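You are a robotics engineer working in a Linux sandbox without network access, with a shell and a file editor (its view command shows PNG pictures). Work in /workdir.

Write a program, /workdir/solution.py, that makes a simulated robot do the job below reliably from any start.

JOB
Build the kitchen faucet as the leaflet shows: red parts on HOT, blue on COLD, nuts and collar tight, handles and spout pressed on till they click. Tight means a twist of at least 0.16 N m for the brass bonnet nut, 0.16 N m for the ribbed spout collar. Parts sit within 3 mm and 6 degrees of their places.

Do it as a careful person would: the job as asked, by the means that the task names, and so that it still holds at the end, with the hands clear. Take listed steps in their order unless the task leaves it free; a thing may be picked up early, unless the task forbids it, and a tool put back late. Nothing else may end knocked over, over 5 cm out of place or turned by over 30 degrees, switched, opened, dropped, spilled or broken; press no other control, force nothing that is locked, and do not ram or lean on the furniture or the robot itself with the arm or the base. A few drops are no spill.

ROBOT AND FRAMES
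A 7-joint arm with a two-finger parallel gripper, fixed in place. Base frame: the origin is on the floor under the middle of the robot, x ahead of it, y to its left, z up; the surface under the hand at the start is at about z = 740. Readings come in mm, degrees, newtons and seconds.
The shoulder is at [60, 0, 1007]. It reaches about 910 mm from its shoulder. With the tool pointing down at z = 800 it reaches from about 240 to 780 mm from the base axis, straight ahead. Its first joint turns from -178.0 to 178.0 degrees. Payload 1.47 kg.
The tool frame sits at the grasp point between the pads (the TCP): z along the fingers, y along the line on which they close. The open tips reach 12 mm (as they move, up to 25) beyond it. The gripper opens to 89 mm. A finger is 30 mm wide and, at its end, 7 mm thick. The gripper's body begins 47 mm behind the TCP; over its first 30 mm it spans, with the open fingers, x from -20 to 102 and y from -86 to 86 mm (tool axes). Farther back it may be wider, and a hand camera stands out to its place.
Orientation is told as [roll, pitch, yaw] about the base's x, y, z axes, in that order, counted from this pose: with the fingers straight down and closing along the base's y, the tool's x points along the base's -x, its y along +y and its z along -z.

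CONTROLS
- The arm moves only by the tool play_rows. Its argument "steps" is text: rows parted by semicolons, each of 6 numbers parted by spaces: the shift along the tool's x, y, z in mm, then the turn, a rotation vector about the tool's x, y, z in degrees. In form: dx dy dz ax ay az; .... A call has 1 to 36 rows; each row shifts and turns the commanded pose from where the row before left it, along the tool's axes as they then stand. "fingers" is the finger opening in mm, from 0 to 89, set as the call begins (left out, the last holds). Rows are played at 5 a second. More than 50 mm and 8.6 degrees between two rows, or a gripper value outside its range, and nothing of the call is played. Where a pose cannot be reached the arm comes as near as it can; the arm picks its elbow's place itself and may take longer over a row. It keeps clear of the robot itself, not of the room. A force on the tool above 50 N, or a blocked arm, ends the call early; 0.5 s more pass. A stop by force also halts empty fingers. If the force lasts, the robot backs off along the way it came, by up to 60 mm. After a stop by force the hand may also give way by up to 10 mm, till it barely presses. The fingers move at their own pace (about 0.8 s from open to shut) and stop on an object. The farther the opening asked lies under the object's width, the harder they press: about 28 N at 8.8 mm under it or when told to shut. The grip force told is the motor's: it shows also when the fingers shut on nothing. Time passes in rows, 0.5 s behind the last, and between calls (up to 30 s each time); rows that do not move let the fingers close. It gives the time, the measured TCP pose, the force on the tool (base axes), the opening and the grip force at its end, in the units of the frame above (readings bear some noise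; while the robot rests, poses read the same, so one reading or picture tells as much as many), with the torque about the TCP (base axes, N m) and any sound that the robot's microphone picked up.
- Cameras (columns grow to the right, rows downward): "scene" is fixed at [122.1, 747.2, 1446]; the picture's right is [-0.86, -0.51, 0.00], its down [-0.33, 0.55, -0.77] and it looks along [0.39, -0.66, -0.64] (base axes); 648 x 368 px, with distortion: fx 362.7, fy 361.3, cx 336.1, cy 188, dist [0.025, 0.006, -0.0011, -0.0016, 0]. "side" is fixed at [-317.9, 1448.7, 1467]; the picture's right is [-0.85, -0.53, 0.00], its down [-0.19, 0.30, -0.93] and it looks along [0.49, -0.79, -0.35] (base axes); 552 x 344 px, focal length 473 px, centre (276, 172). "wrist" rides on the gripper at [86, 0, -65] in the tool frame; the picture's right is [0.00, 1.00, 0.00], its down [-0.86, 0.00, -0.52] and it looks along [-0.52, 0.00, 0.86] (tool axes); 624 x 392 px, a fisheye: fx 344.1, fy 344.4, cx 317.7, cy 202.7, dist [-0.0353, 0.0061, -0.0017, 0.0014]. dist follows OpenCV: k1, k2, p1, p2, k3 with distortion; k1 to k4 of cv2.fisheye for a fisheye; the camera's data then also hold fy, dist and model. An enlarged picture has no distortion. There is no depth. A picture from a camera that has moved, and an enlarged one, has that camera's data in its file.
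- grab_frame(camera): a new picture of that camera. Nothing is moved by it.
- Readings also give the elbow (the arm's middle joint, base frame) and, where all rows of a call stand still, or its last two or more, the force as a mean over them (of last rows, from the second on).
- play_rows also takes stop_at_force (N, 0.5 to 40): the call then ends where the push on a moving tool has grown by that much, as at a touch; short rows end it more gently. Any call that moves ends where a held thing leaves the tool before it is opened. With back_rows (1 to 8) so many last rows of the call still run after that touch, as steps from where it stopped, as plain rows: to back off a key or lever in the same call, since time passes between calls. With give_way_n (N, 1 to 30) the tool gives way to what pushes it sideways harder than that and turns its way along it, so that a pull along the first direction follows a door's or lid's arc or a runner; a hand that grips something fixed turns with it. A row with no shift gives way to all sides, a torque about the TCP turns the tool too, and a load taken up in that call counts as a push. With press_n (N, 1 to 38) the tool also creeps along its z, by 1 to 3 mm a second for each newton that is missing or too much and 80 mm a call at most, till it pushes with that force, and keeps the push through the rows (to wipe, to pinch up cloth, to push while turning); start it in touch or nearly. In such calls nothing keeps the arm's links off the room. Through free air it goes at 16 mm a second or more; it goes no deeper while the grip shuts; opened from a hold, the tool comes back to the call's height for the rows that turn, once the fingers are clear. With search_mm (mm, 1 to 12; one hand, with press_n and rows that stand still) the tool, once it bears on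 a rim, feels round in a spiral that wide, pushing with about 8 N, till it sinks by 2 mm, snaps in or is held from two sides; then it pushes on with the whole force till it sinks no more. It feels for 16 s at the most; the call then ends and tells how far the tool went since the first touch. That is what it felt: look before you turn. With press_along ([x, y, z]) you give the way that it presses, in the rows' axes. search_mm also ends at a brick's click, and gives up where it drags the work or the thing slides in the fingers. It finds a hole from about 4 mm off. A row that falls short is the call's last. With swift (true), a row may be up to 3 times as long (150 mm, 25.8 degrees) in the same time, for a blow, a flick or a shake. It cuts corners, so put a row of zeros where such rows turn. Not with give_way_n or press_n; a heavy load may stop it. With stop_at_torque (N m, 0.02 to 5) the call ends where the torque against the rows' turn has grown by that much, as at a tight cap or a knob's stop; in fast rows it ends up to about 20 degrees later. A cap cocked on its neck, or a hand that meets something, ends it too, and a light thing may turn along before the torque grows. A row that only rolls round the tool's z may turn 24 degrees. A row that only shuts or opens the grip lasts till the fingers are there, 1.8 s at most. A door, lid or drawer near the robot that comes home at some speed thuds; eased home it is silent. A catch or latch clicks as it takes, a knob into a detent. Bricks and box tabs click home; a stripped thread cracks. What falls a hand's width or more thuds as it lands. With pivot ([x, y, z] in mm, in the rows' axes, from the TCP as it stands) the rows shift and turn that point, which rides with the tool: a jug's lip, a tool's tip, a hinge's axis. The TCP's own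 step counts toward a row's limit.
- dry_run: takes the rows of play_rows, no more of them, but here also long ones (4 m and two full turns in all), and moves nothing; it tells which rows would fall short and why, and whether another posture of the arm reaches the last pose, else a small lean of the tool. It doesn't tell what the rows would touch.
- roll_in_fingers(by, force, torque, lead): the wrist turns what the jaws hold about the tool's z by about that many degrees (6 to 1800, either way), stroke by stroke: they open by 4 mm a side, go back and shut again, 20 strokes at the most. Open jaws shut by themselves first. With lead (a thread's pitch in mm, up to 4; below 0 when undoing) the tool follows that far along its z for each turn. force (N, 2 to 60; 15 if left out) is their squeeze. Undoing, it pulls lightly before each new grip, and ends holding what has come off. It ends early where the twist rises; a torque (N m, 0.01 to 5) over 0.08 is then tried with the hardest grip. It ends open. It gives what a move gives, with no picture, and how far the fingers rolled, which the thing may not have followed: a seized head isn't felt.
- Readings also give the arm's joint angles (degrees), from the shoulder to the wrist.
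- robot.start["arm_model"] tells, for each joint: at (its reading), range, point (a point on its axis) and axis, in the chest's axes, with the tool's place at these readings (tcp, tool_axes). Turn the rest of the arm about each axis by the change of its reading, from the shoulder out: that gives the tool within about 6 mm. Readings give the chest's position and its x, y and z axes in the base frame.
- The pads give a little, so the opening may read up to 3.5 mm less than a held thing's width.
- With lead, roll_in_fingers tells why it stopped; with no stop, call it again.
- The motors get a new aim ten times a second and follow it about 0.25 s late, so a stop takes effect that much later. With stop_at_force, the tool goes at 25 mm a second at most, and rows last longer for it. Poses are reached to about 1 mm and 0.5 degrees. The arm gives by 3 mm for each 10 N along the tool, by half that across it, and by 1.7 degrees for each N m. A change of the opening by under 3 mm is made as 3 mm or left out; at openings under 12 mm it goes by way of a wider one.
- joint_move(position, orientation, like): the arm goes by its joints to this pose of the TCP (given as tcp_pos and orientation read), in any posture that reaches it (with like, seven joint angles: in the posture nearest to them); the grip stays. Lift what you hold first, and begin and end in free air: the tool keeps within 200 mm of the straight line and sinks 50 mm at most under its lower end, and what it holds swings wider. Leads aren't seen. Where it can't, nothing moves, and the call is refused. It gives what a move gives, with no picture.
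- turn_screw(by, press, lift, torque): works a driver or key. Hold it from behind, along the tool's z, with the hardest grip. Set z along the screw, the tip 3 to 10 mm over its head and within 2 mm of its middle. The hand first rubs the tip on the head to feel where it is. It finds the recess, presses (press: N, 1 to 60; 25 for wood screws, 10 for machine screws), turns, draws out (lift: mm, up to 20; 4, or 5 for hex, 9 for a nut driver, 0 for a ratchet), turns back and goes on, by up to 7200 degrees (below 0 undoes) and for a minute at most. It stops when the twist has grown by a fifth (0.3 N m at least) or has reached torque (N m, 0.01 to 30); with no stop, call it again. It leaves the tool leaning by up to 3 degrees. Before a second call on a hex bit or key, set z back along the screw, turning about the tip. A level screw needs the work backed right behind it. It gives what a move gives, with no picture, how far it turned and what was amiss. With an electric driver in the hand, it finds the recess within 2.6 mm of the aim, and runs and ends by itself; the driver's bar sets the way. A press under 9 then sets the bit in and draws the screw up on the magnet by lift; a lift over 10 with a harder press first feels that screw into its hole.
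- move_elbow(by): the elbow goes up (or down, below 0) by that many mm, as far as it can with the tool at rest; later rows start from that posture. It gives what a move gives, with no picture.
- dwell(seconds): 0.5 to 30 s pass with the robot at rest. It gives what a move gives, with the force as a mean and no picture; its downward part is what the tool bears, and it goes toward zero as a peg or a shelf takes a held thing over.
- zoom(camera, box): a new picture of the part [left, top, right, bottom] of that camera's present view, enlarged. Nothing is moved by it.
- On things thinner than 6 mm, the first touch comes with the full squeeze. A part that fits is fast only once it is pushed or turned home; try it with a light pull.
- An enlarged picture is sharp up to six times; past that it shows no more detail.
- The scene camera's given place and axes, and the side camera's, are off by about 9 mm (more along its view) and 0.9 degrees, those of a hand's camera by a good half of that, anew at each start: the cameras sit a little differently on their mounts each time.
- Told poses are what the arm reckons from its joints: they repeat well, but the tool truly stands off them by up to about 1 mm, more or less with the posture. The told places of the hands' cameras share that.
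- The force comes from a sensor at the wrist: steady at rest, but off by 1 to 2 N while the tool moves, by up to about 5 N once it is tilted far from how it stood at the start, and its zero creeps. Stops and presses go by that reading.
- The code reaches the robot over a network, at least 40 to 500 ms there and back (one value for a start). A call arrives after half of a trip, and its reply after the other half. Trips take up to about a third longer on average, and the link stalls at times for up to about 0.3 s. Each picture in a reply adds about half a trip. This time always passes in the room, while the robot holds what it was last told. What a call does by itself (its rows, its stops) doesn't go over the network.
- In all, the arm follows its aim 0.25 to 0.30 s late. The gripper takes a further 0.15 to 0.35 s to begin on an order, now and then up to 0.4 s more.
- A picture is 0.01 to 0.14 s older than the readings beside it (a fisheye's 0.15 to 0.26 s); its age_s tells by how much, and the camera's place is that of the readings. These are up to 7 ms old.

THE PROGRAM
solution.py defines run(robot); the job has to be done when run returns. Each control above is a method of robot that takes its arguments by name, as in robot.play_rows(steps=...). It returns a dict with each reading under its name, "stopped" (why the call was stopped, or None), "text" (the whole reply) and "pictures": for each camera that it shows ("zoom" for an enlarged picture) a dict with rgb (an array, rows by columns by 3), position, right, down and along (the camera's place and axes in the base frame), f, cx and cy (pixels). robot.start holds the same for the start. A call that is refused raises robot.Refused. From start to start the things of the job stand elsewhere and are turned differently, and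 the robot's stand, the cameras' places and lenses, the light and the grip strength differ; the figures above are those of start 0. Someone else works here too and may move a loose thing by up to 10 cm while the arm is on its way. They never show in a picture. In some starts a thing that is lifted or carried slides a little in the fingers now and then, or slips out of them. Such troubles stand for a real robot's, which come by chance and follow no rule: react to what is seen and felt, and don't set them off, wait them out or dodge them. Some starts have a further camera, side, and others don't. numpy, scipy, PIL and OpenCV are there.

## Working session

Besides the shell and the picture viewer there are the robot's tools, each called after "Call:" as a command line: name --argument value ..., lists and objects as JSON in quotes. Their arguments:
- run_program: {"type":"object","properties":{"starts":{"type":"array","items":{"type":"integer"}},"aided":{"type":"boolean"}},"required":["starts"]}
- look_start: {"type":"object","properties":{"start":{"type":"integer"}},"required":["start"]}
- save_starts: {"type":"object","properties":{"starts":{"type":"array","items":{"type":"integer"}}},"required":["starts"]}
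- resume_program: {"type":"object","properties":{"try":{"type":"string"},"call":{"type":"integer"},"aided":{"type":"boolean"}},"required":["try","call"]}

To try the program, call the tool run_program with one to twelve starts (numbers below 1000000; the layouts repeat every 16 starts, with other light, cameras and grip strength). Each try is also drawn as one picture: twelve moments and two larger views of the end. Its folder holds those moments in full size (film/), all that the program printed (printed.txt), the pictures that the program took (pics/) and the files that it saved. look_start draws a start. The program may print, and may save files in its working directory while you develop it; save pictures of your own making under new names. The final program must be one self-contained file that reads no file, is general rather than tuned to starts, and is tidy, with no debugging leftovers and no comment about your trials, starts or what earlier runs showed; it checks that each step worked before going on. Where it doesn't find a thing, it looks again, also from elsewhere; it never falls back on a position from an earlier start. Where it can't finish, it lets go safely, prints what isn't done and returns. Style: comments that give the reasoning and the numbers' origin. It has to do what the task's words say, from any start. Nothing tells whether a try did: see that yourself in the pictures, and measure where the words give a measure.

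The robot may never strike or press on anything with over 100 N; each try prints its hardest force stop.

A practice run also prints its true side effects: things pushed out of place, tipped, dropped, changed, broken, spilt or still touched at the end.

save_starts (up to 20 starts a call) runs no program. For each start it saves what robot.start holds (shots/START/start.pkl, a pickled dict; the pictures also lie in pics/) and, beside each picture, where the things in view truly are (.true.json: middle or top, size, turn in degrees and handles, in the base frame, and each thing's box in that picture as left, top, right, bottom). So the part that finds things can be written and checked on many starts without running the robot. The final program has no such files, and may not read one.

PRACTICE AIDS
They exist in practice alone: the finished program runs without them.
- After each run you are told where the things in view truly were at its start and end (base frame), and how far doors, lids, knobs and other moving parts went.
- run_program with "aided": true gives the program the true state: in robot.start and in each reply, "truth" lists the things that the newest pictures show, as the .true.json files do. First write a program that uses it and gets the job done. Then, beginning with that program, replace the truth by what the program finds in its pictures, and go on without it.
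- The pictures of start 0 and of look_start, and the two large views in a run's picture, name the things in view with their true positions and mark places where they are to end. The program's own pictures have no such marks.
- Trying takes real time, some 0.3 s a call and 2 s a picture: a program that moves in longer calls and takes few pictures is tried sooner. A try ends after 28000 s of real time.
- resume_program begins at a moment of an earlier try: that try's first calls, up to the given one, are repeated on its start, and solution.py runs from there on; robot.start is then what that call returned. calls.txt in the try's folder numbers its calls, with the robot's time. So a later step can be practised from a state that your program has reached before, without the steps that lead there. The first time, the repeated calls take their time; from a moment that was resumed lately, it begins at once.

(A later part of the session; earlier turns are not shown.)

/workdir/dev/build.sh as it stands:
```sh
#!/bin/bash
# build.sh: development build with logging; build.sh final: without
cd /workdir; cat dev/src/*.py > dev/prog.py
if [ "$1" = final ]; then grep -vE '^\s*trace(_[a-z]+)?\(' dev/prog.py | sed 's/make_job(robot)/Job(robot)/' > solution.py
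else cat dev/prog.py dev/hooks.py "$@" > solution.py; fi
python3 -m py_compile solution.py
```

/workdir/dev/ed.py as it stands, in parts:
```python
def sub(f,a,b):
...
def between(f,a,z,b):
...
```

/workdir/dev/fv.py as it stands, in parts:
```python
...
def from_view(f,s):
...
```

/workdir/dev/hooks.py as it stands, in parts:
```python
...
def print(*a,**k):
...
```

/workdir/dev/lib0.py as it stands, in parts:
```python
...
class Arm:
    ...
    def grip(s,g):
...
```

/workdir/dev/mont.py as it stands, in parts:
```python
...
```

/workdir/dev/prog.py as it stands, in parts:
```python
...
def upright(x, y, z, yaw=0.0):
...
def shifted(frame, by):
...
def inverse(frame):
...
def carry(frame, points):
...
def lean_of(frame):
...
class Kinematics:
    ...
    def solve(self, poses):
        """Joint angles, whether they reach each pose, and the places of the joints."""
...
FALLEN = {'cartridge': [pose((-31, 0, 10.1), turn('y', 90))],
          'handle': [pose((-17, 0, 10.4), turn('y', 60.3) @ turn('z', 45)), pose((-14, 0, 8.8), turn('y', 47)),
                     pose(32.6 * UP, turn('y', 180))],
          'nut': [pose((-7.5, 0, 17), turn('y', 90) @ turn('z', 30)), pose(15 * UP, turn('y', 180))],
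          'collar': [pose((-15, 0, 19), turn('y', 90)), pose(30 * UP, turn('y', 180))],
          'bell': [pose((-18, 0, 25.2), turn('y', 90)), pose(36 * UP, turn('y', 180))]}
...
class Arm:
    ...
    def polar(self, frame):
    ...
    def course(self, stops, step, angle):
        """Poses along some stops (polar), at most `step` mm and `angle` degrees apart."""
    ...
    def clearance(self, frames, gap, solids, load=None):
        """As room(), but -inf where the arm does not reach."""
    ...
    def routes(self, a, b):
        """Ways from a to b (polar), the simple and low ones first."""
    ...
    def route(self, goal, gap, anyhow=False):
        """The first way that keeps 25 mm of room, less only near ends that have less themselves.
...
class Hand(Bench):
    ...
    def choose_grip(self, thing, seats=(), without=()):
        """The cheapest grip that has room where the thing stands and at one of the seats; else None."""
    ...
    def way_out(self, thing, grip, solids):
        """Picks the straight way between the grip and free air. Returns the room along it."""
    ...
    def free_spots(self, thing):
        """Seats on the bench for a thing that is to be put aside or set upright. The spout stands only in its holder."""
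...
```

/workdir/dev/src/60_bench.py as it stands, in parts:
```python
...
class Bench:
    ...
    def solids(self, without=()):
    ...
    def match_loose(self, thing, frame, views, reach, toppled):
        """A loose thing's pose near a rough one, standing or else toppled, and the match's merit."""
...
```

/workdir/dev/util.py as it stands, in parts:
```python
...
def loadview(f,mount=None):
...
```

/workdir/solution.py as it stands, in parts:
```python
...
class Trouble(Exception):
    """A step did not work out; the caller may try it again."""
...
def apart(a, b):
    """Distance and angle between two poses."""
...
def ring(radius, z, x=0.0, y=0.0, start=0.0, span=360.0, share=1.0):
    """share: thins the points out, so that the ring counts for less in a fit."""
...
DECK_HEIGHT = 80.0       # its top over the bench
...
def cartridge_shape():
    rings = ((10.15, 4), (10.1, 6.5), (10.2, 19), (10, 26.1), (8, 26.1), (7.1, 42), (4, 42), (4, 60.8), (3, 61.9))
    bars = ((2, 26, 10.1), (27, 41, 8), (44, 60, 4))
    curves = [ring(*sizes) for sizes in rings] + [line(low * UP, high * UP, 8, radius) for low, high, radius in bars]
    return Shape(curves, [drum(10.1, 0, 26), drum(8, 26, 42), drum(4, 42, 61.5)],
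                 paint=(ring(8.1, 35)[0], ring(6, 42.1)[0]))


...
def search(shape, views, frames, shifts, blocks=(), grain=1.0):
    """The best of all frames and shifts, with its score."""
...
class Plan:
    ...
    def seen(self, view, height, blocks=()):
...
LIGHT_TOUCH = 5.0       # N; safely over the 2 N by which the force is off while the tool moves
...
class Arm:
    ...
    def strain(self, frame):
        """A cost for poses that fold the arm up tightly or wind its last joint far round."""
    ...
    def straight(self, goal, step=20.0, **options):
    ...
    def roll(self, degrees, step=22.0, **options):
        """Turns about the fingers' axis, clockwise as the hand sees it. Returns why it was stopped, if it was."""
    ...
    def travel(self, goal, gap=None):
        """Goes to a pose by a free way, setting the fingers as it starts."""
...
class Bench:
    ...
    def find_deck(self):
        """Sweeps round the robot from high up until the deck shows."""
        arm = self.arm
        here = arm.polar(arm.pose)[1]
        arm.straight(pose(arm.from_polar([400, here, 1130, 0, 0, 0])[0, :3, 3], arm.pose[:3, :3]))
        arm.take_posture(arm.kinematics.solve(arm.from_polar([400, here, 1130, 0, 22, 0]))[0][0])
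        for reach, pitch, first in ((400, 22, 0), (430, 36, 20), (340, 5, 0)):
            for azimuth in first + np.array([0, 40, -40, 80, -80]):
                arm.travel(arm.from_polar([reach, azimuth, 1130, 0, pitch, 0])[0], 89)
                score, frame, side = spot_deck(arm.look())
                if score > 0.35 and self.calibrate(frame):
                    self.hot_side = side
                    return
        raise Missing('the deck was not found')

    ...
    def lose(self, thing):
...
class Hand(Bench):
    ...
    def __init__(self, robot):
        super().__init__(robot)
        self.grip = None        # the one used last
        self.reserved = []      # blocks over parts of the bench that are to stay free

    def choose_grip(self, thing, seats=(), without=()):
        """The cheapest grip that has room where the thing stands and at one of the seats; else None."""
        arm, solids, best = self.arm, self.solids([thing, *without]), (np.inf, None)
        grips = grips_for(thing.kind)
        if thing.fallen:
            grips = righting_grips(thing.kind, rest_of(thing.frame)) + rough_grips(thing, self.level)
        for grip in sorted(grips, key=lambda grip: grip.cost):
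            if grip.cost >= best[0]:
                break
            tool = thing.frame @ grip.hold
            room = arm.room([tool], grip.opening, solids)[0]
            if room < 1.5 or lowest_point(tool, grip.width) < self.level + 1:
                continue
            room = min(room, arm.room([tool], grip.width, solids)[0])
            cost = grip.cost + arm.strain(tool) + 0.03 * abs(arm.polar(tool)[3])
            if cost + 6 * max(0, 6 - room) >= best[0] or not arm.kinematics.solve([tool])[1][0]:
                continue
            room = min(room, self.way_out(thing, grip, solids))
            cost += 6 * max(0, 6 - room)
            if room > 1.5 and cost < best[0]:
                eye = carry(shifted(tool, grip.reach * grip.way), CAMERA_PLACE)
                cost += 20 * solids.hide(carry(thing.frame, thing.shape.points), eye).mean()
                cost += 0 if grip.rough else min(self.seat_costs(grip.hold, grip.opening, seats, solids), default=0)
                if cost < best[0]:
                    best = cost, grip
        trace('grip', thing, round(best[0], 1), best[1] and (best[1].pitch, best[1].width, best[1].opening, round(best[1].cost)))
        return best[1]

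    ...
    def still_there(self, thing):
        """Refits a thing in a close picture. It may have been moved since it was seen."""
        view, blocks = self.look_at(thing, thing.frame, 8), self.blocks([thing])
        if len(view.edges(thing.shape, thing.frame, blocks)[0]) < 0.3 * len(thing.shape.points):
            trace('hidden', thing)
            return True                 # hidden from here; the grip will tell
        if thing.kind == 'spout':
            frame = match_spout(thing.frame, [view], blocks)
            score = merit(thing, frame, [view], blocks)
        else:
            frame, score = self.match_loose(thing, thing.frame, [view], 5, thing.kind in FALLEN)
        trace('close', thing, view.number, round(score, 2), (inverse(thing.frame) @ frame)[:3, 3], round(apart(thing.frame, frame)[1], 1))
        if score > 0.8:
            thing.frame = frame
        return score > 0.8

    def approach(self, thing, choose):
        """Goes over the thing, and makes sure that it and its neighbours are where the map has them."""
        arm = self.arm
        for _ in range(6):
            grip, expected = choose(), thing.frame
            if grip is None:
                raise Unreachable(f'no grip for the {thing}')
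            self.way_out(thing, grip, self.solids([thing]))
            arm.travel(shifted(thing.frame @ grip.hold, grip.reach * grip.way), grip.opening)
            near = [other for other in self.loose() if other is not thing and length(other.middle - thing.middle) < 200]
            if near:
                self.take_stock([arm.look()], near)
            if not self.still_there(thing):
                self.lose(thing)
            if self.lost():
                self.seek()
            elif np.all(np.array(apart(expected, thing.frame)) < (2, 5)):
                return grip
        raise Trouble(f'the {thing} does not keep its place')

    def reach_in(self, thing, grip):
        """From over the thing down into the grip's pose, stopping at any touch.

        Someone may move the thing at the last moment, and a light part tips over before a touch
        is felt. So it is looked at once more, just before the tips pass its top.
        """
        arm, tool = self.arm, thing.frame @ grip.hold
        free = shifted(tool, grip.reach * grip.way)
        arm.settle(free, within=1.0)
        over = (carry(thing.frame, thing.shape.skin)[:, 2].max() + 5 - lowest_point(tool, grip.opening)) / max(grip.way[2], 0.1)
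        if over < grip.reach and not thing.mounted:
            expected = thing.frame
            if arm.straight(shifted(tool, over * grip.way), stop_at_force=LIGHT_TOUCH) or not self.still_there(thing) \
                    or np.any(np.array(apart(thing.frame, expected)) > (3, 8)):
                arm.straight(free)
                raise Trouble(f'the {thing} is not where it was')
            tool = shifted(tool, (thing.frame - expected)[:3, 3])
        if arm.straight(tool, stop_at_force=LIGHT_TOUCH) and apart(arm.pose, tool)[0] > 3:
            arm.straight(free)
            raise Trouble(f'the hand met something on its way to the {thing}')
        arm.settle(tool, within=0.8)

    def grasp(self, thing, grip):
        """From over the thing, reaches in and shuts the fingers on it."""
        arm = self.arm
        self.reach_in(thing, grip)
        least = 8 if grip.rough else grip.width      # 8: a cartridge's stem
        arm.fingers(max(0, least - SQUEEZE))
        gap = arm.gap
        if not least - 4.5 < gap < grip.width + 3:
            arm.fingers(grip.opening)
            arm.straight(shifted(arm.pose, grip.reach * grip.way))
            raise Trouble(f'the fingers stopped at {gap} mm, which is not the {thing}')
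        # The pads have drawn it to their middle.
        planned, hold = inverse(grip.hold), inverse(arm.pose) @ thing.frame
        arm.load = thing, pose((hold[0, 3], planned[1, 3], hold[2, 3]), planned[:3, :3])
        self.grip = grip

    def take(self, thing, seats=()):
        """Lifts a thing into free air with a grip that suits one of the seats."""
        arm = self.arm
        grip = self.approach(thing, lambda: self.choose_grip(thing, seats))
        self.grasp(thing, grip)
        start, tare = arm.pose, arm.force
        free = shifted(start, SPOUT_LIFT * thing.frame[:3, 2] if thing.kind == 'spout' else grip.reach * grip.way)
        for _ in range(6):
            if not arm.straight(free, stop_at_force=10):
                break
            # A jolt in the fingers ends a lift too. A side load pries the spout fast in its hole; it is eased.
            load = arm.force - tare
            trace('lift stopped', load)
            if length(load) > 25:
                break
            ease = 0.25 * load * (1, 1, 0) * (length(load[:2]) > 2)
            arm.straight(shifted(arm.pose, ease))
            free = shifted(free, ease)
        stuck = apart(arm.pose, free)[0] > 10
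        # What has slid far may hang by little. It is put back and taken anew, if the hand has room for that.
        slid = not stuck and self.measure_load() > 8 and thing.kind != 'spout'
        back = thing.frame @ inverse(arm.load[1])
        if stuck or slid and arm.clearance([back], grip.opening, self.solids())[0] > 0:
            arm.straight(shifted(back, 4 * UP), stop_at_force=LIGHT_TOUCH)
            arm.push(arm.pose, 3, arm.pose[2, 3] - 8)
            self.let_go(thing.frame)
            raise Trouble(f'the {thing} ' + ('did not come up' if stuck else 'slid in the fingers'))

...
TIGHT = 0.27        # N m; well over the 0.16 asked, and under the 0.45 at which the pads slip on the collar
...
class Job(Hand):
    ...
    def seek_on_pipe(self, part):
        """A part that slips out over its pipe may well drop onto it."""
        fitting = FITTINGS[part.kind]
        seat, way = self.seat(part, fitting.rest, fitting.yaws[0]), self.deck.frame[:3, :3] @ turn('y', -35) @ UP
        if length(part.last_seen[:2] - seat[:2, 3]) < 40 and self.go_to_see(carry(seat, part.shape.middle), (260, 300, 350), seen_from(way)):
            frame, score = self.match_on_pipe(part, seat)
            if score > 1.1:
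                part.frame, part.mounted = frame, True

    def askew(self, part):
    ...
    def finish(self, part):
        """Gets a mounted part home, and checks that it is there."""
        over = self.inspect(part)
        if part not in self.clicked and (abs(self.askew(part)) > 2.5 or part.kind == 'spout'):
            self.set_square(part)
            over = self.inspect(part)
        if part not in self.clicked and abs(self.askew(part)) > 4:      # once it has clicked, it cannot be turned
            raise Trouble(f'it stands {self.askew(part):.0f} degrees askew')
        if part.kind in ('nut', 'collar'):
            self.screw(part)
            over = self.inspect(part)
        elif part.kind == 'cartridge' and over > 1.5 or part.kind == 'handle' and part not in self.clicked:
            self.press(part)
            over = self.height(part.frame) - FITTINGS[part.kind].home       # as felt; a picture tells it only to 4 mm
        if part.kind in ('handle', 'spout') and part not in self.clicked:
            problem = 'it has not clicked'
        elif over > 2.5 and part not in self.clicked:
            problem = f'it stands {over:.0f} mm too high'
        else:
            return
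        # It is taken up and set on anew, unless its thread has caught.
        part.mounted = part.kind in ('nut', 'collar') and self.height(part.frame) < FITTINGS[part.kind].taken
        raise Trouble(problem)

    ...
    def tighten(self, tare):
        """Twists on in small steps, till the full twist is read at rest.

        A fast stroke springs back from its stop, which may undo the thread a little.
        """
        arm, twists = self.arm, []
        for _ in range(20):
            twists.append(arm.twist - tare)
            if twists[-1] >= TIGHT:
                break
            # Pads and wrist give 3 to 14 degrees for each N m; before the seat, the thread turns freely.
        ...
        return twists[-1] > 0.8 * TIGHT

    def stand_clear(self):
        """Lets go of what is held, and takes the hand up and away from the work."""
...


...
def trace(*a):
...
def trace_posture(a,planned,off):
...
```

View /tmp/a.png

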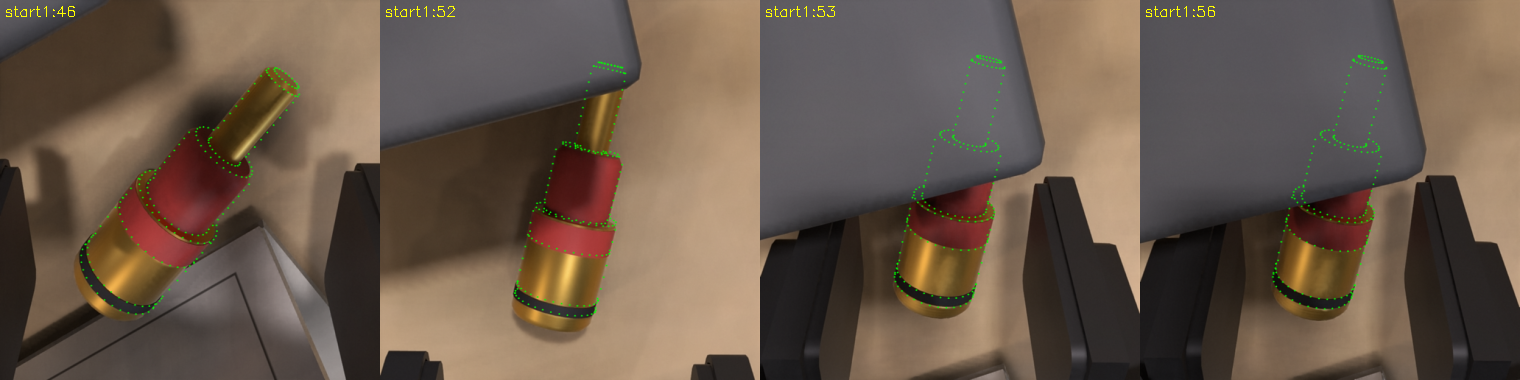

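```bash
cd /workdir && grep -v '^      [pq]' runs/043_start4/log.txt | cut -c1-200 | tail -14; echo; grep -v '^      [pq]' runs/043_start6/log.txt | cut -c1-200 | tail -42 | head -34; grep -h 'close spout' runs/041_*/log.txt runs/037_*/log.txt | cut -c1-100
```

```text
checked blue handle 146 [647.13  87.08] 0 0.0
   rests [0.05 0.07 0.05 0.05 0.07 0.05 0.06 0.08 0.07 0.06]
checked blue handle 154 [691.54 205.44] 0 0.0
!!  not found: blue handle
    seek < run
  ## at failure 1401.8 [646.1, 247.8, 948.0] [-0.1, 0.1, -42.5] F [-0.1, 0.9, -0.3] M [-0.14, -0.01, 0.0] gap 88.4 
!! FAILED blue handle lift [ -74 -313  -48] ? not found: blue handle views 134 154
    seek < run
  ## at failure 1401.8 [646.1, 247.8, 948.0] [-0.1, 0.1, -42.5] F [-0.1, 0.9, -0.3] M [-0.14, -0.01, 0.0] gap 88.4 
grip spout 7.7 (0, 18, 42, 0)
grip spout 7.7 (0, 18, 42, 0)
close spout 155 2.25 [-1.85  0.41 -0.06] 0.3
close spout 156 2.18 [-3.14  0.44 -0.12] 0.2
!! spout the spout is not where it was

close blue handle 165 2.32 [0.1  0.01 0.  ] 0.2
   rests [0.56 0.17 0.11 0.14 0.1  0.1  0.1  0.18 0.11 0.15]
close blue handle 166 2.32 [0.44 0.24 0.  ] 0.1
  in hand blue handle 167 2.06 [0.68 0.59 0.53] [ 1.63 -0.11 -0.08] [-0.    0.13  0.  ]
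   rests [0.13 0.11 0.11 0.14 0.1  0.09 0.11 0.13 0.11 0.41]
checked blue handle 171 [694.49 321.38] 180 1.81
grip blue handle 503.2 (30, np.float64(58.59940279245875), np.float64(66.59940279245875), 501)
moving aside blue handle
grip blue handle 503.2 (30, np.float64(58.59940279245875), np.float64(66.59940279245875), 501)
!!  no free way
    route < travel < approach < take < move_aside < make_room < run
  ## at failure 1914.0 [562.3, 406.7, 912.0] [0.1, 45.0, 146.9] F [0.6, -0.1, -0.3] M [-0.01, 0.03, 0.0] gap 88.8 
grip blue handle 503.2 (30, np.float64(58.59940279245875), np.float64(66.59940279245875), 501)
moving aside blue handle
grip blue handle 503.2 (30, np.float64(58.59940279245875), np.float64(66.59940279245875), 501)
!!  no free way
    route < travel < approach < take < move_aside < make_room < run
  ## at failure 1914.0 [562.3, 406.7, 912.0] [0.1, 45.0, 146.9] F [0.6, -0.1, -0.3] M [-0.01, 0.03, 0.0] gap 88.8 
grip blue handle 503.2 (30, np.float64(58.59940279245875), np.float64(66.59940279245875), 501)
moving aside blue handle
grip blue handle 503.2 (30, np.float64(58.59940279245875), np.float64(66.59940279245875), 501)
!!  no free way
    route < travel < approach < take < move_aside < make_room < run
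  ## at failure 1914.0 [562.3, 406.7, 912.0] [0.1, 45.0, 146.9] F [0.6, -0.1, -0.3] M [-0.01, 0.03, 0.0] gap 88.8 
grip blue handle 503.2 (30, np.float64(58.59940279245875), np.float64(66.59940279245875), 501)
moving aside blue handle
grip blue handle 503.2 (30, np.float64(58.59940279245875), np.float64(66.59940279245875), 501)
!!  no free way
    route < travel < approach < take < move_aside < make_room < run
  ## at failure 1914.0 [562.3, 406.7, 912.0] [0.1, 45.0, 146.9] F [0.6, -0.1, -0.3] M [-0.01, 0.03, 0.0] gap 88.8 
!! FAILED blue handle lift [ 116 -230  -30] lean 180 no free way views 167 171
    route < travel < approach < take < move_aside < make_room < run
  ## at failure 1914.0 [562.3, 406.7, 912.0] [0.1, 45.0, 146.9] F [0.6, -0.1, -0.3] M [-0.01, 0.03, 0.0] gap 88.8 
grip spout 7.3 (0, 18, 42, 0)
close spout 83 2.29 [-0.32 -1.01 -0.05] 0.5
close spout 84 2.25 [-2.03 -0.14 -0.05] 0.6
close spout 75 2.47 [-1.73  0.65 -0.09] 0.2
close spout 76 2.4 [ 0.05 -0.3   0.04] 0.1
close spout 86 2.41 [-0.78  0.1  -0.04] 0.9
close spout 87 2.48 [-1.5   0.3  -0.04] 0.6
close spout 80 2.13 [-1.47  0.47 -0.05] 0.6
close spout 81 2.18 [-0.08 -0.07  0.  ] 0.2
close spout 93 2.46 [ 0.2  -0.3  -0.01] 1.9
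close spout 94 2.35 [-0.14  0.    0.  ] 0.3
close spout 116 2.28 [-0.08 -0.28 -0.02] 0.3
close spout 117 2.2 [-1.61  0.25 -0.04] 0.4
close spout 93 2.45 [-0.97  1.35 -0.04] 1.0
close spout 94 2.37 [-0.48  0.26 -0.04] 0.1
close spout 82 2.13 [-2.68  0.29 -0.08] 0.5
close spout 83 2.22 [-1.73 -0.85 -0.08] 1.0
close spout 84 2.14 [0.92 0.35 0.04] 0.1
close spout 81 2.58 [-1.88  0.27 -0.07] 1.1
close spout 82 2.56 [-0.33 -0.66  0.  ] 0.4
close spout 81 2.31 [-0.15 -0.71 -0.03] 0.8
close spout 82 2.25 [-1.95 -0.42 -0.06] 0.4
close spout 86 2.38 [ 0.11 -0.62 -0.03] 0.2
close spout 87 2.28 [-2.15  0.02 -0.06] 0.5
close spout 76 2.25 [0.9  0.03 0.03] 1.3
close spout 77 2.27 [-1.78 -0.07 -0.06] 0.5
close spout 84 2.16 [-0.53 -0.93 -0.05] 3.0
close spout 85 2.05 [ 0.03 -0.11 -0.03] 0.6
close spout 94 2.18 [ 0.33 -0.25  0.  ] 1.0
close spout 95 2.23 [ 0.26 -0.46  0.05] 1.0
close spout 82 2.44 [-2.35 -0.2  -0.05] 0.9
close spout 84 2.31 [0.26 0.32 0.  ] 0.1
close spout 85 2.53 [-0.25  0.27  0.  ] 0.1
close spout 89 2.27 [-3.27 -0.58 -0.1 ] 0.5
close spout 91 2.27 [ 0.22 -0.16  0.  ] 0.1
close spout 92 2.23 [-0.23 -0.    0.  ] 0.0
```

```bash
cd /workdir && grep -v '^      [q]' runs/043_start13/log.txt | cut -c1-200 | awk '/red cartridge/{f=1} f' | head -120 | grep -v rests | awk '/^      p/{c++; if(c%4) next} 1'
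```

```text
grip red cartridge 2.2 (0, 16, 30, 0)
grip red cartridge 2.2 (0, 16, 30, 0)
close red cartridge 37 3.05 [0.38 0.09 0.  ] 0.0
close red cartridge 38 2.83 [0.05 0.04 0.  ] 0.0
  in hand red cartridge 39 2.34 [0.71 0.38] [ 0.12 -0.16  0.09] [ 0.    0.19 -0.  ]
checked red cartridge 43 [ 427.81 -116.31] 0 2.28
grip red cartridge 2.2 (0, 16, 30, 0)
!! OK red cartridge lift [-203 -177  -35] lean 0 t 38 views 39 43
grip red cartridge 2.2 (0, 16, 30, 0)
grip red cartridge 2.2 (0, 16, 30, 0)
close red cartridge 45 2.99 [0.09 0.32 0.  ] 0.0
close red cartridge 46 2.79 [ 0.04 -0.09  0.  ] 0.0
  in hand red cartridge 47 2.39 [0.73 0.63] [ 0.02 -0.2   0.09] [-0.   -0.09 -0.  ]
  in hand red cartridge 48 1.81 [0.66 0.21] [0.03 0.04 0.29] [ 0.    0.22 -0.  ]
      p [ 0.1  0.1 29.4] [-1.4 -0.4  7.8] 0.2
foot red cartridge 0 29.4
      p [ 0.7  0.2 28.9] [-0.7 -0.6  7.9] 0.3
      p [ 0.7  0.3 24.9] [-1.   0.1 14.9] 0.8
      p [ 0.8  0.7 17. ] [ 0.3  0.1 16.5] 1.1
      p [0.6 0.1 7.8] [ 1.1  0.2 16.4] 1.3
      p [0.6 0.2 4.2] [-1.2 -0.2 24.4] 1.5
pushed red cartridge 4.2 0
inspect red cartridge 49 1.64 [1.46 0.5  6.86] 30.0
grip blue cartridge 14.1 (0, 16, 30, 10)
grip blue cartridge 14.1 (0, 16, 30, 10)
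close blue cartridge 51 3.04 [-0.08  0.21  0.  ] 0.0
close blue cartridge 52 3.12 [ 0.21 -0.12  0.  ] 0.0
  in hand blue cartridge 53 2.59 [0.71 0.62] [-0.23  0.1   0.12] [ 0.   0.2 -0. ]
inspect blue cartridge 54 1.21 [-1.73  0.86 27.99] 0.0
!! OK blue cartridge travel [  -1 -103   65] on pipe t 11 views 53 54
inspect blue cartridge 55 1.38 [ 0.78  2.1  28.48] 0.0
      p [ 0.3  0.1 23.7] [-0.5  0.1  0.2] 0.2
      p [ 0.9  0.9 19.5] [0.8 1.5 8. ] 0.5
      p [ 1.   0.5 16.5] [ 0.9  1.9 16.8] 1.1
      p [ 1.2 -0.2 15.9] [ 0.3  0.3 28.8] 1.9
      p [ 0.9 -0.6 15.8] [-0.8 -1.5 39.8] 2.6
pressed blue cartridge 15.7 0
    finish < fit_part
  ## at failure 439.6 [630.4, -41.7, 967.7] [-0.2, 0.0, -180.0] F [0.0, 0.2, 0.3] M [-0.02, 0.01, -0.01] gap 49.6 
!! blue cartridge: it stands 9 mm too high; trying again
grip blue cartridge 25.4 (0, 16, 30, 0)
grip blue cartridge 25.4 (0, 16, 30, 0)
close blue cartridge 56 1.62 [-2.22  3.02  0.  ] 0.0
grip blue cartridge 14.7 (0, 16, 30, 0)
close blue cartridge 57 1.65 [2.04 1.76 0.  ] 0.0
grip blue cartridge 8.4 (0, 16, 30, 0)
close blue cartridge 58 2.44 [3.42 4.17 0.  ] 0.0
grip blue cartridge 4.9 (0, 16, 30, 0)
close blue cartridge 59 1.5 [-5.16 -5.27  0.  ] 0.0
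grip blue cartridge 10.8 (0, 16, 30, 0)
close blue cartridge 60 1.73 [0.12 1.21 0.  ] 0.0
close blue cartridge 61 1.8 [ 4.09 -3.77  0.  ] 0.0
    reach_in < grasp < _grasp2 < take < mount < fit_part
  ## at failure 507.1 [638.7, -72.9, 969.6] [0.0, -0.2, -75.3] F [-0.1, 0.3, 0.2] M [-0.05, -0.02, 0.0] gap 29.6 
!! blue cartridge: the blue cartridge is not where it was; trying again
grip blue cartridge 16.4 (0, 16, 30, 0)
grip blue cartridge 16.4 (0, 16, 30, 0)
close blue cartridge 62 1.16 [-1.32  1.19  0.  ] 0.0
close blue cartridge 63 1.67 [-3.77  0.61  0.  ] 0.0
    reach_in < grasp < _grasp2 < take < mount < fit_part
  ## at failure 528.7 [619.5, -47.0, 971.2] [0.1, 0.1, -149.7] F [-0.2, 0.5, 0.1] M [-0.07, -0.01, -0.01] gap 29.6 
!! blue cartridge: the blue cartridge is not where it was; trying again
grip blue cartridge 12.6 (0, 16, 30, 0)
grip blue cartridge 12.6 (0, 16, 30, 0)
close blue cartridge 64 1.61 [2.33 3.01 0.  ] 0.0
grip blue cartridge 8.1 (0, 16, 30, 0)
close blue cartridge 65 2.37 [3.97 3.24 0.  ] 0.0
grip blue cartridge 4.9 (0, 16, 30, 0)
```

```bash
cd /workdir/dev && cp -r src /tmp/src_before_D && ./build.sh && cat util.py | head -60 && cat > x.py <<'E'
from fv import *
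b,v=from_view('../runs/043_start6/view171.pkl',6); a=b.arm
t=[t for t in b.things if str(t)=='blue handle'][0]
t.frame=upright(694.49,321.38,b.level,0)@FALLEN['handle'][2]
fr,sc=b.match_loose(t,t.frame,[loadview('../runs/043_start6/view170.pkl'),v],16,True); t.frame=fr; print(sc,lean_of(fr), carry(inverse(b.deck.frame),t.middle))
g=b.choose_grip(t,b.free_spots(t)); b.way_out(t,g,b.solids([t]))
goal=shifted(t.frame@g.hold,g.reach*g.way)
print(a.polar(a.pose),a.polar(goal),g.way,g.reach)
print(a.kinematics.solve([a.pose,goal])[:2])
S=b.solids(); print(a.clearance([a.pose,goal],89,S),a.clearance([a.pose,goal],g.opening,S))
try: print(a.route(goal,89))
except Trouble as e: print(e)
for stops in itertools.islice(a.routes(a.polar(a.pose),a.polar(goal)),12):
    fr=a.course(stops,15,6); print(len(stops),np.round(a.clearance(fr,89,S))[::2])
E
python3 x.py
```

```text
import sys,pickle,json,glob,os,numpy as np,cv2,time
sys.path.insert(0,'/workdir/dev')
from prog import *
from mont import mont
np.set_printoptions(precision=2,suppress=True,linewidth=200)
def loadview(f,mount=None):
    d=pickle.load(open(f,'rb'))
    pic=dict(rgb=cv2.imdecode(d['png'],1),right=d['told'][:3,0],down=d['told'][:3,1],along=d['told'][:3,2],position=d['told'][:3,3],f=d['focal'][0],fy=d['focal'][1],cx=d['centre'][0],cy=d['centre'][1])
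    if d['fisheye'] is not None: pic.update(model='fisheye',dist=d['fisheye'])
    v=View(pic,d['tool'],d['gap'],d['mount'] if mount is None else mount); v.gap=d['gap']; v.extra=d
    return v
def overlay(v,items,scale=1,blocks=()):
    im=cv2.resize(v.rgb,None,fx=scale,fy=scale,interpolation=cv2.INTER_CUBIC).copy()
    for shape,frame in items:
        p,t=v.edges(shape,frame,blocks)
        if len(p):
            for q in v.project(carry(frame,p)):
                cv2.circle(im,(int(((q[0]+.5)*scale-.5)*8),int(((q[1]+.5)*scale-.5)*8)),6,(0,255,0),-1,cv2.LINE_AA,3)
    return im
def truth(start):
    out={}
    for f in glob.glob(f'/workdir/shots/{start%16}/pics/*.true.json'):
        d=json.load(open(f))
        for t in (d if isinstance(d,list) else d['things']): out.setdefault(t['name'],t)
    return out
TRUTH={int(k):v for k,v in json.load(open('/workdir/dev/truth.json')).items()}
def survey(s):
    d=f'/workdir/runs/0{10+s//8}_start{s}'
    st=pickle.load(open(d+'/state.pkl','rb'))
    return Thing('deck',st['deck']),[loadview(d+f'/view{n:03d}.pkl') for n in st['views']],[loadview(d+f'/view{n:03d}.pkl',st['mount']) for n in range(st['views'][0]-8,st['views'][0])]
def true_of(s,kind,colour=None):
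    return [t for t in TRUTH[s%16] if kind in t[0] and not (kind=='spout' and 'collar' in t[0]) and (colour is None or colour in t[0])]
def miss(s,kind,frame,colour=None):
    c=carry(frame,SHAPES[kind].middle)
    return min([np.hypot(c[0]-t[1],c[1]-t[2]) for t in true_of(s,kind,colour)] or [999])
def ortho(views,frame,xs,ys,h,blocks=(),tick=20):
    p=Plan(frame,xs,ys); tot=0;w=1e-3
    for v in views:
        ww=p.seen(v,h,blocks)[...,None]*(unit(v.eye-p.points)[...,2:]**4); tot=tot+ww*p.draw(v,h); w=w+ww
    im=np.clip(tot/w,0,255).astype('uint8').copy()
    for a in range(int(np.ceil(xs[0]/tick)*tick),int(xs[-1]),tick):
        c=int(round((a-xs[0])/p.step)); im[::6,c]=(0,255,255); cv2.putText(im,str(a),(c+2,10),0,.35,(255,255,255))
    for a in range(int(np.ceil(ys[0]/tick)*tick),int(ys[-1]),tick):
        c=int(round((a-ys[0])/p.step)); im[c,::6]=(0,255,255); cv2.putText(im,str(a),(2,c-2),0,.35,(255,255,255))
    return im
def param_fit(make,p0,views,frame,blocks=(),reaches=(3,2,1.2,.8),prior=5.):
    """make(p)->list of curves; fits p."""
    p=np.array(p0,float); p0=p.copy()
    def pts(p,eye):
        P,T,R=(np.concatenate(c) for c in zip(*make(p)))
        a=unit(np.cross(T,P-eye))*R[:,None]; b=R>0
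        return np.vstack([P+a,(P-a)[b]]),np.vstack([T,T[b]])
    frames=frame if isinstance(frame,list) else [frame]*len(views)
    bl=blocks if (len(blocks) and isinstance(blocks[0],list)) else [blocks]*len(views)
    for r in reaches:
        M=[]
        for v,f,b in zip(views,frames,bl):
            e=carry(inverse(f),v.eye); P,T=pts(p,e); ok=v.sees(carry(f,P),b)
            if ok.sum()>3: M.append((v,f,e,ok)+v.nearest_edges(carry(f,P[ok]),T[ok]@f[:3,:3].T,max(1.5,r*v.scale_at(carry(f,P.mean(0))))))
        fun=lambda q:np.concatenate([(q-p0)/prior]+[2*w*((v.project(carry(f,pts(q,e)[0][ok]))-px)*n).sum(1) for v,f,e,ok,px,n,w in M])
1.8206610599509097 180.0 [  88.44 -323.53  -63.7 ]
[646.23  39.   912.   -72.1   45.    -0.1 ] [711.01  27.06 850.81 -87.06  30.    -0.  ] [0. 0. 1.] 80.0
(array([[ 52.41,  35.39,   0.  ,  85.66, -50.65,  65.75, 110.36],
       [ 36.52,  65.89,   0.  ,  37.86, -30.17,  81.32, 102.52]]), array([ True,  True]))
[31.17  5.01] [24.09  6.19]
no free way
2 [ 19.  -3.  -7. -10.  -5.  -7.]
4 [ 31.   8.  -5.  -7. -12. -11.  -2.]
6 [ 31.  20.  -2.  -6. -11.  -6. -12.  -2.]
6 [ 31.  30.  30.  30.  30.   9.  -5. -10. -10. -11. -15.  -9.  -5.   5.]
4 [ 39.  39.  32.  17.  -9. -14. -12. -13. -16.   5.]
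6 [ 31.  44.  35.  27.   3. -12. -13. -12. -12.  -7.   5.]
6 [ 39.  48.  47.  44.  26.   8.  -6.  -7. -11. -17. -15. -15. -13. -12. -15.  -6.]
4 [ 31.   8.  -6.  -9. -15. -14. -inf  -5.]
6 [ 31.  20.  -3.  -6.  -9. -10. -inf -inf  -5.]
6 [ 31.  30.  30.  30.  30.   8.  -5.  -8. -11. -15. -inf -inf -inf -15.   5.]
4 [ 39.  43.  42.  32.  37.  47.  44.  33.  14.   6.  -5. -14. -12. -16. -18.   5.]
6 [ 31.  44.  42.  35.  32.  40.  48.  43.  20.  18.  -2. -12. -15. -13. -13.  -8.   5.]
```

```bash
cd /workdir && for d in runs/036_* runs/037_* runs/041_*; do echo "$(basename $d): $(grep -h '^!!' $d/log.txt | cut -c4-90 | sed 's/; trying again//' | uniq -c | sed 's/^ *//' | tr '\n' '|' | cut -c1-330)"; done; grep -h '^!! \(OK\|FAILED\)' runs/043_*/log.txt | cut -c1-130 | grep FAILED; ls runs/043_start13 | grep -v view
```

```text
036_start64: 1 the faucet is built|
036_start65: 1 blue handle: the blue handle is not where it was|1 the faucet is built|
036_start67: 1 bell: the bell is not where it was|1 the faucet is built|
036_start69: 1 spout: the fingers stopped at 5.2 mm, which is not the spout|1 spout: the fingers stopped at 6.7 mm, which is not the spout|1 spout: the fingers stopped at 5.5 mm, which is not the spout|1 spout: the fingers stopped at 4.9 mm, which is not the spout|2 spout: the fingers stopped at 6.1 mm, which is not the spout|1 spout: the fi
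036_start70: 1 the faucet is built|
036_start72: 1 bell: the bell is not where it was|1 the faucet is built|
036_start73: 1 nut: the nut is not where it was|1 the faucet is built|
036_start76: 1 blue cartridge: the blue cartridge slid in the fingers|1 the faucet is built|
036_start77: 1 bell: the bell is not where it was|2 red handle: it does not go on|1 the faucet is built|
036_start78: 1 red handle: the red handle slid in the fingers|1 the faucet is built|
037_start66: 1 collar: the collar slid in the fingers|1 bell: the bell slipped out of the fingers|1 the faucet is built|
037_start68: 1 the faucet is built|
037_start69: 1 bell: the bell slipped out of the fingers|1 the faucet is built|
037_start71: 7 plate: the plate cannot be drawn out|1 stopped: the plate cannot be drawn out|1 not done: plate, red cartridge, blue cartridge, nut, nut, collar, bell, bell, spout, re|
037_start74: 1 nut: the nut slipped out of the fingers|1 collar: the collar is not where it was|1 the faucet is built|
037_start75: 1 bell: the bell slipped out of the fingers|6 bell: the bell is not where it was|1 stopped: the bell is not where it was|1 not done: bell, spout, red handle, blue handle|
037_start77: 1 plate: the plate slipped out of the fingers|1 stopped: not found: plate|1 not done: plate, red cartridge, blue cartridge, nut, nut, collar, bell, bell, spout, re|
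037_start79: 7 plate: the plate cannot be drawn out|1 stopped: the plate cannot be drawn out|1 not done: plate, red cartridge, blue cartridge, nut, nut, collar, bell, bell, spout, re|
037_start83: 1 the faucet is built|
037_start94: 1 the faucet is built|
041_start80: 1 the faucet is built|
041_start81: 1 the faucet is built|
041_start82: 1 nut: no grip for the nut|1 nut: there is no room to take the nut|1 nut: no grip for the nut|1 nut: there is no room to take the nut|1 nut: no grip for the nut|1 nut: there is no room to take the nut|1 nut: no grip for the nut|1 could not build: there is no room to take the nut|1 not done: nut, collar, bell, bell, spout, red ha
041_start84: 1 red cartridge: the red cartridge slipped out of the fingers|6 red cartridge: there is no room to take the red cartridge|1 could not build: there is no room to take the red cartridge|1 not done: red cartridge, blue cartridge, nut, nut, collar, bell, bell, spout, red handl|
041_start85: 1 nut: the nut slipped out of the fingers|1 the faucet is built|
041_start86: 1 the faucet is built|
041_start87: 1 plate: the plate slipped out of the fingers|1 nut: the nut slipped out of the fingers|1 the faucet is built|
041_start88: 1 plate: the plate slipped out of the fingers|1 red cartridge: the red cartridge slipped out of the fingers|1 the faucet is built|
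041_start89: 1 nut: the nut is not where it was|1 collar: the collar slid in the fingers|1 the faucet is built|
041_start91: 1 the faucet is built|
041_start93: 1 the faucet is built|
041_start95: 1 the faucet is built|
!! FAILED red cartridge travel [71  2 64] lean 90 the red cartridge is not where it was views 39 59
!! FAILED nut travel [ -49 -134   66] lean 90 the nut slid in the fingers views 63 80
!! FAILED bell travel [ 0 45 94] ? not found: bell views 108 154
!! FAILED red handle lift [-123 -297  -24] ? not found: red handle views 158 179
!! FAILED blue handle lift [-123 -297  -24] ? the hand met something on its way to the blue handle views 158 181
!! FAILED blue cartridge travel [  -1 -103   65] on pipe not found: blue cartridge views 53 99
!! FAILED nut travel [   0 -102   89] ? not found: nut views 165 208
!! FAILED collar travel [   0 -102   89] ? the collar is not where it was views 165 211
!! FAILED blue handle lift [ -36 -278  -21] ? not found: blue handle views 241 265
!! FAILED collar lift [-123  174  -19] ? not found: collar views 65 101
!! FAILED bell travel [-42 154  95] ? not found: bell views 104 144
!! FAILED blue handle lift [ -74 -313  -48] ? not found: blue handle views 134 154
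!! FAILED plate travel [-47  37  96] ? not found: plate views 30 46
!! FAILED red handle travel [-31  90  89] ? not found: red handle views 147 164
!! FAILED blue handle lift [ 116 -230  -30] lean 180 no free way views 167 171
calls.txt
film
film.png
log.txt
pics
printed.txt
solution.py
```

```bash
cd /workdir && grep -h -B3 -A0 'slipped out' runs/03[0-9]_*/log.txt runs/04[01]_*/log.txt runs/02[6-9]*/log.txt 2>/dev/null | grep -E ' < |at failure|slipped' | cut -c1-170 | awk '/ < /{s=$0} /at failure/{z=$0} /slipped/{print $0; print "      ", s; print "      ", substr(z,1,70)}' | head -70
```

```text
!! red handle: the blue handle slipped out of the fingers
       
       
!! red cartridge the red cartridge slipped out of the fingers
       
       
!! bell: the bell slipped out of the fingers; trying again
           call < _call2 < play < follow < travel < bring_over < mount < fit_part
         ## at failure 829.0 [173.6, 497.3, 941.0] [-0.1, 0.3, -110.3] F [-1.
!! bell: the bell slipped out of the fingers; trying again
           call < _call2 < play < straight < take < mount < fit_part
         ## at failure 831.9 [269.0, 669.2, 805.4] [0.2, 0.0, -120.2] F [-1.1
!! nut: the nut slipped out of the fingers; trying again
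           call < _call2 < play < straight < take < mount < fit_part
         ## at failure 537.1 [564.6, 332.1, 792.9] [-0.1, -10.1, -109.6] F [0
!! bell: the bell slipped out of the fingers; trying again
           call < _call2 < play < straight < take < mount < fit_part
         ## at failure 840.0 [601.2, 523.4, 845.4] [-0.4, 9.9, -134.9] F [-1.
!! plate: the plate slipped out of the fingers; trying again
           call < _call2 < play < straight < push < mount < fit_part
         ## at failure 218.6 [631.9, 30.3, 855.8] [0.2, 0.0, -90.0] F [0.5, -
!! bell the bell slipped out of the fingers
           call < _call2 < play < straight < push < mount < fit_part
         ## at failure 218.6 [631.9, 30.3, 855.8] [0.2, 0.0, -90.0] F [0.5, -
!! red cartridge: the red cartridge slipped out of the fingers; trying again
           call < _call2 < play < straight < take < mount < fit_part
         ## at failure 277.5 [514.1, 413.7, 839.3] [0.3, -0.1, -135.0] F [-0.
!! nut: the nut slipped out of the fingers; trying again
           call < _call2 < play < straight < take < mount < fit_part
         ## at failure 480.9 [103.6, 428.6, 810.6] [0.0, 0.0, -71.1] F [0.1, 
!! plate: the plate slipped out of the fingers; trying again
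           call < _call2 < play < straight < take < mount < fit_part
         ## at failure 213.2 [374.9, 3.2, 801.9] [-0.1, 0.2, 92.9] F [-0.2, 0
!! nut: the nut slipped out of the fingers; trying again
           call < _call2 < play < straight < take < mount < fit_part
         ## at failure 468.2 [480.1, 208.6, 804.7] [-0.1, -10.0, -113.2] F [-
!! plate: the plate slipped out of the fingers; trying again
           call < _call2 < play < follow < travel < bring_over < mount < fit_part
         ## at failure 222.7 [371.8, 375.7, 939.5] [-0.4, -0.2, -45.4] F [-0.
!! red cartridge: the red cartridge slipped out of the fingers; trying again
           call < _call2 < play < follow < travel < bring_over < mount < fit_part
         ## at failure 394.2 [373.3, 460.3, 940.7] [0.0, -0.1, -134.9] F [0.1
!! plate: the plate slipped out of the fingers
           call < _call2 < play < follow < travel < bring_over < mount < fit_part
         ## at failure 394.2 [373.3, 460.3, 940.7] [0.0, -0.1, -134.9] F [0.1
!! plate: the plate slipped out of the fingers
           call < _call2 < play < follow < travel < bring_over < mount < fit_part
         ## at failure 394.2 [373.3, 460.3, 940.7] [0.0, -0.1, -134.9] F [0.1
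!! blue handle: the blue handle slipped out of the fingers
           call < _call2 < play < follow < travel < bring_over < mount < fit_part
         ## at failure 394.2 [373.3, 460.3, 940.7] [0.0, -0.1, -134.9] F [0.1
```

```bash
cd /workdir/dev && cat ed.py && cat > /tmp/e1.py <<'E'
import sys; sys.path.insert(0,'/workdir/dev')
from ed import *
sub('30_shapes',"paint=(ring(8.1, 35)[0], ring(6, 42.1)[0]))","paint=(ring(10.3, 22.5)[0], ring(8.1, 35)[0], ring(6, 42.1)[0]))")
sub('80_hand',"""        self.reserved = []      # blocks over parts of the bench that are to stay free
""","""        self.reserved = []      # blocks over parts of the bench that are to stay free
        self.failed = []        # tool poses of grips that did not work

    @contextlib.contextmanager
    def trying(self, tool):
        try:
            yield
        except Trouble:
            self.failed.append(tool)
            raise
""")
sub('80_hand',"""            cost = grip.cost + arm.strain(tool) + 0.03 * abs(arm.polar(tool)[3])
""","""            cost = grip.cost + arm.strain(tool) + 0.03 * abs(arm.polar(tool)[3])
            cost += 40 * sum(max(apart(tool, failed)) < 22 for failed in self.failed)
""")
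sub('80_hand',"""            arm.travel(shifted(thing.frame @ grip.hold, grip.reach * grip.way), grip.opening)
            near =""","""            with self.trying(thing.frame @ grip.hold):
                arm.travel(shifted(thing.frame @ grip.hold, grip.reach * grip.way), grip.opening)
            near =""")
sub('80_hand',"""        self.grasp(thing, grip)
        start, tare""","""        with self.trying(thing.frame @ grip.hold):
            self.grasp(thing, grip)
        start, tare""")
sub('80_hand',"""            expected = thing.frame
            if arm.straight(shifted(tool, over * grip.way), stop_at_force=LIGHT_TOUCH) or not self.still_there(thing) \\
                    or np.any(np.array(apart(thing.frame, expected)) > (3, 8)):""","""            expected, leeway = thing.frame, max(3, (grip.opening - grip.width) / 4)
            if arm.straight(shifted(tool, over * grip.way), stop_at_force=LIGHT_TOUCH) or not self.still_there(thing) \\
                    or np.any(np.array(apart(thing.frame, expected)) > (leeway, 8)):""")
sub('80_hand','''        """Refits a thing in a close picture. It may have been moved since it was seen."""
''','''        """Refits a thing in a close picture. It may have been moved since it was seen."""
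        if thing.frame[2, 3] > self.level + DECK_HEIGHT - 5:
            return True                 # its pipe keeps it
''')
sub('90_job',"elif part.kind == 'cartridge' and over > 1.5 or part.kind","elif part.kind == 'cartridge' and 1.5 < over < 17 or part.kind")
E
python3 /tmp/e1.py && ./build.sh final && python3 -m pyflakes ../solution.py 2>&1 | head; python3 -c "import pylint" 2>&1; python3 -c "import flake8" 2>&1; grep -n 'trace' src/*.py | cut -c1-150 | wc -l; grep -hE '^pushed|^pressed .*cartridge' ../runs/041_*/log.txt ../runs/037_*/log.txt ../runs/036_*/log.txt | awk '{print $4}' | sort -n | tr '\n' ' '
```

```text
def sub(f,a,b):
    f='/workdir/dev/src/'+f+'.py'; s=open(f).read(); assert s.count(a)==1,(f,s.count(a),a); open(f,'w').write(s.replace(a,b))
def between(f,a,z,b):
    f='/workdir/dev/src/'+f+'.py'; s=open(f).read(); assert s.count(a)==1,(f,s.count(a),a); i=s.index(a); j=s.index(z,i+1) if z else len(s); open(f,'w').write(s[:i]+b+s[j:])
python3.13: No module named pyflakes
Traceback (most recent call last):
  File "<string>", line 1, in <module>
    import pylint
ModuleNotFoundError: No module named 'pylint'
Traceback (most recent call last):
  File "<string>", line 1, in <module>
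    import flake8
ModuleNotFoundError: No module named 'flake8'
32
2.0 2.3 2.4 2.7 2.7 2.7 2.8 2.9 3.4 3.7 3.7 3.8 3.8 3.9 4.0 4.0 4.0 4.0 4.1 4.1 4.2 4.2 4.2 4.3 4.4 4.5 4.5 4.6 4.6 4.6 4.6 4.6 4.6 4.6 4.6 4.6 4.6 4.6 4.8 4.8 4.9 5.0 5.1 5.1 5.1 5.1 5.2 5.2 5.2 5.3 5.3 5.3 5.8 5.8 6.9 7.1 7.1 7.2 7.2 7.2 7.3 7.3 7.3 7.4 7.4 7.5 7.6 7.6 7.7 7.7 7.8 7.9 8.0 8.3 
```

```bash
cd /workdir/dev && cat > /tmp/e2.py <<'E'
import sys; sys.path.insert(0,'/workdir/dev')
from ed import *
sub('90_job',"elif part.kind == 'cartridge' and 1.5 < over < 17 or part.kind","elif part.kind == 'cartridge' and over > 1.5 or part.kind")
sub('90_job',"""            if score > 1.1:
                part.frame, part.mounted = frame, True
""","""            if score > 1.1:     # a cartridge then leans on its seal, so it has to be set in anew
                part.frame, part.mounted = frame, part.kind != 'cartridge'
""")
sub('80_hand',"""            arm.straight(shifted(arm.pose, grip.reach * grip.way))
            raise Trouble(f'the fingers stopped""","""            arm.straight(shifted(arm.pose, grip.reach * grip.way))
            if not thing.mounted:
                self.lose(thing)
            raise Trouble(f'the fingers stopped""")
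sub('80_hand',"return True                 # its pipe keeps it","return True                 # its pipe keeps it in place")
E
python3 /tmp/e2.py && ./build.sh final && cat > lint.py <<'E'
# unused names in solution.py (locals assigned and never read, unused functions / globals / attributes / arguments)
import ast,re,sys
src=open('/workdir/solution.py').read(); tree=ast.parse(src)
for f in ast.walk(tree):
    if isinstance(f,(ast.FunctionDef,)):
        st={n.id for n in ast.walk(f) if isinstance(n,ast.Name) and isinstance(n.ctx,ast.Store)}|{a.arg for a in f.args.args}
        ld={n.id for n in ast.walk(f) if isinstance(n,ast.Name) and isinstance(n.ctx,ast.Load)}
        for n in st-ld-{'_','self'}: print('unused local',f.name,n)
        if len(re.findall(r'\b'+f.name+r'\b',src))<2 and not f.name.startswith('__') and f.name!='run': print('unused def',f.name)
for n in tree.body:
    if isinstance(n,ast.Assign):
        for t in ast.walk(n.targets[0]):
            if isinstance(t,ast.Name) and len(re.findall(r'\b'+t.id+r'\b',src))<2: print('unused global',t.id)
at={n.attr for n in ast.walk(tree) if isinstance(n,ast.Attribute) and isinstance(n.ctx,ast.Store)}-{n.attr for n in ast.walk(tree) if isinstance(n,ast.Attribute) and isinstance(n.ctx,ast.Load)}
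print('unused attrs',at); print('long lines',sum(len(l)>130 for l in src.split('\n')),max(map(len,src.split('\n'))),'lines',src.count('\n'))
print([l for l in src.split('\n') if re.search(r'trace|make_job|open\(|pickle|truth',l)])
print('triple blank',len(re.findall(r'\n\n\n\n',src)))
E
python3 lint.py; grep -n -B3 -A2 'trace' src/*.py | grep -nE 'twists|planned|score|off' | head -20
```

```text
unused local raise_elbow planned
unused attrs set()
long lines 7 141 lines 2376
[]
triple blank 1
16:src/50_motion.py-257-        planned, _, joints = self.kinematics.solve([self.pose])
17:src/50_motion.py-258-        off = joints[0, 3] - self.reading['elbow']
18:src/50_motion.py:259:        trace_posture(self, planned[0], off)
19:src/50_motion.py-260-        if length(off) > 50 and off[2] > 3:
20:src/50_motion.py-261-            self.call('move_elbow', by=float(off[2] + 8))
52:src/60_bench.py-255-        frame, score = self.match_loose(thing, frame, views, reach, toppled)
53:src/60_bench.py:256:        trace('checked', thing, views[-1].number, frame[:2, 3], round(lean_of(frame)), round(score, 2))
54:src/60_bench.py-257-        return frame, score
59:src/60_bench.py-266-        scores = [agreement(thing.shape, views, frame, lattice(), blocks, 0.5)[0] for frame in frames]
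60:src/60_bench.py:267:        trace('   rests', np.array(scores))
62:src/60_bench.py-269-            scores[-1] *= 0.75 + 0.5 * agreement(thing.shape.mouth, views, frames[-1], lattice(), blocks, 0.5)[0]
78:src/80_hand.py-115-            score = merit(thing, frame, [view], blocks)
80:src/80_hand.py-117-            frame, score = self.match_loose(thing, thing.frame, [view], 5, thing.kind in FALLEN)
81:src/80_hand.py:118:        trace('close', thing, view.number, round(score, 2), (inverse(thing.frame) @ frame)[:3, 3], round(apart(thing.frame, frame)[1], 1))
82:src/80_hand.py-119-        if score > 0.8:
159:src/90_job.py-123-        score = merit(part, frame, [view], blocks)
160:src/90_job.py:124:        trace('inspect', part, view.number, round(score, 2), (inverse(self.seat(part, 0)) @ frame)[:3, 3], round(yaw_of(inverse(self.deck.frame) @ frame), 1))
161:src/90_job.py-125-        return pose(self.seat(part, self.height(frame))[:3, 3], frame[:3, :3]), score
198:src/90_job.py-274-            arm.roll(0.5 if twists[-1] > 0.06 else 1.0)
199:src/90_job.py:275:        trace('tighten', np.array(twists), arm.gap)
```

```bash
cd /workdir/dev && cat > /tmp/e3.py <<'E'
import sys; sys.path.insert(0,'/workdir/dev')
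from ed import *
sub('50_motion',"""        planned, _, joints = self.kinematics.solve([self.pose])
        off = joints[0, 3] - self.reading['elbow']
        trace_posture(self, planned[0], off)
""","""        off = self.kinematics.solve([self.pose])[2][0, 3] - self.reading['elbow']
        trace_posture(self, self.kinematics.solve([self.pose])[0][0], off)
""")
between('90_job',"        arm, twists = self.arm, []","    def stand_clear","""        arm = self.arm
        for _ in range(20):
            if arm.twist - tare >= TIGHT:
                break
            # Pads and wrist give 3 to 14 degrees for each N m; before the seat, the thread turns freely.
            arm.roll(0.5 if arm.twist - tare > 0.06 else 1.0)
        trace('tighten', round(arm.twist - tare, 2), arm.gap)
        return arm.twist - tare > 0.8 * TIGHT

""")
E
python3 /tmp/e3.py && python3 - <<'E'
import re
f='/workdir/dev/src/40_vision.py'; s=open(f).read(); open(f,'w').write(s.rstrip('\n')+'\n')
f='/workdir/dev/src/45_finding.py'; s=open(f).read(); open(f,'w').write('\n\n'+s.lstrip('\n'))
E
./build.sh final && python3 lint.py && awk 'length>130{print FILENAME": "FNR": "length}' ../solution.py
```

```text
unused attrs set()
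long lines 7 141 lines 2373
[]
triple blank 0
../solution.py: 776: 133
../solution.py: 1169: 136
../solution.py: 1547: 134
../solution.py: 1607: 131
../solution.py: 1621: 131
../solution.py: 2059: 137
../solution.py: 2225: 141
```

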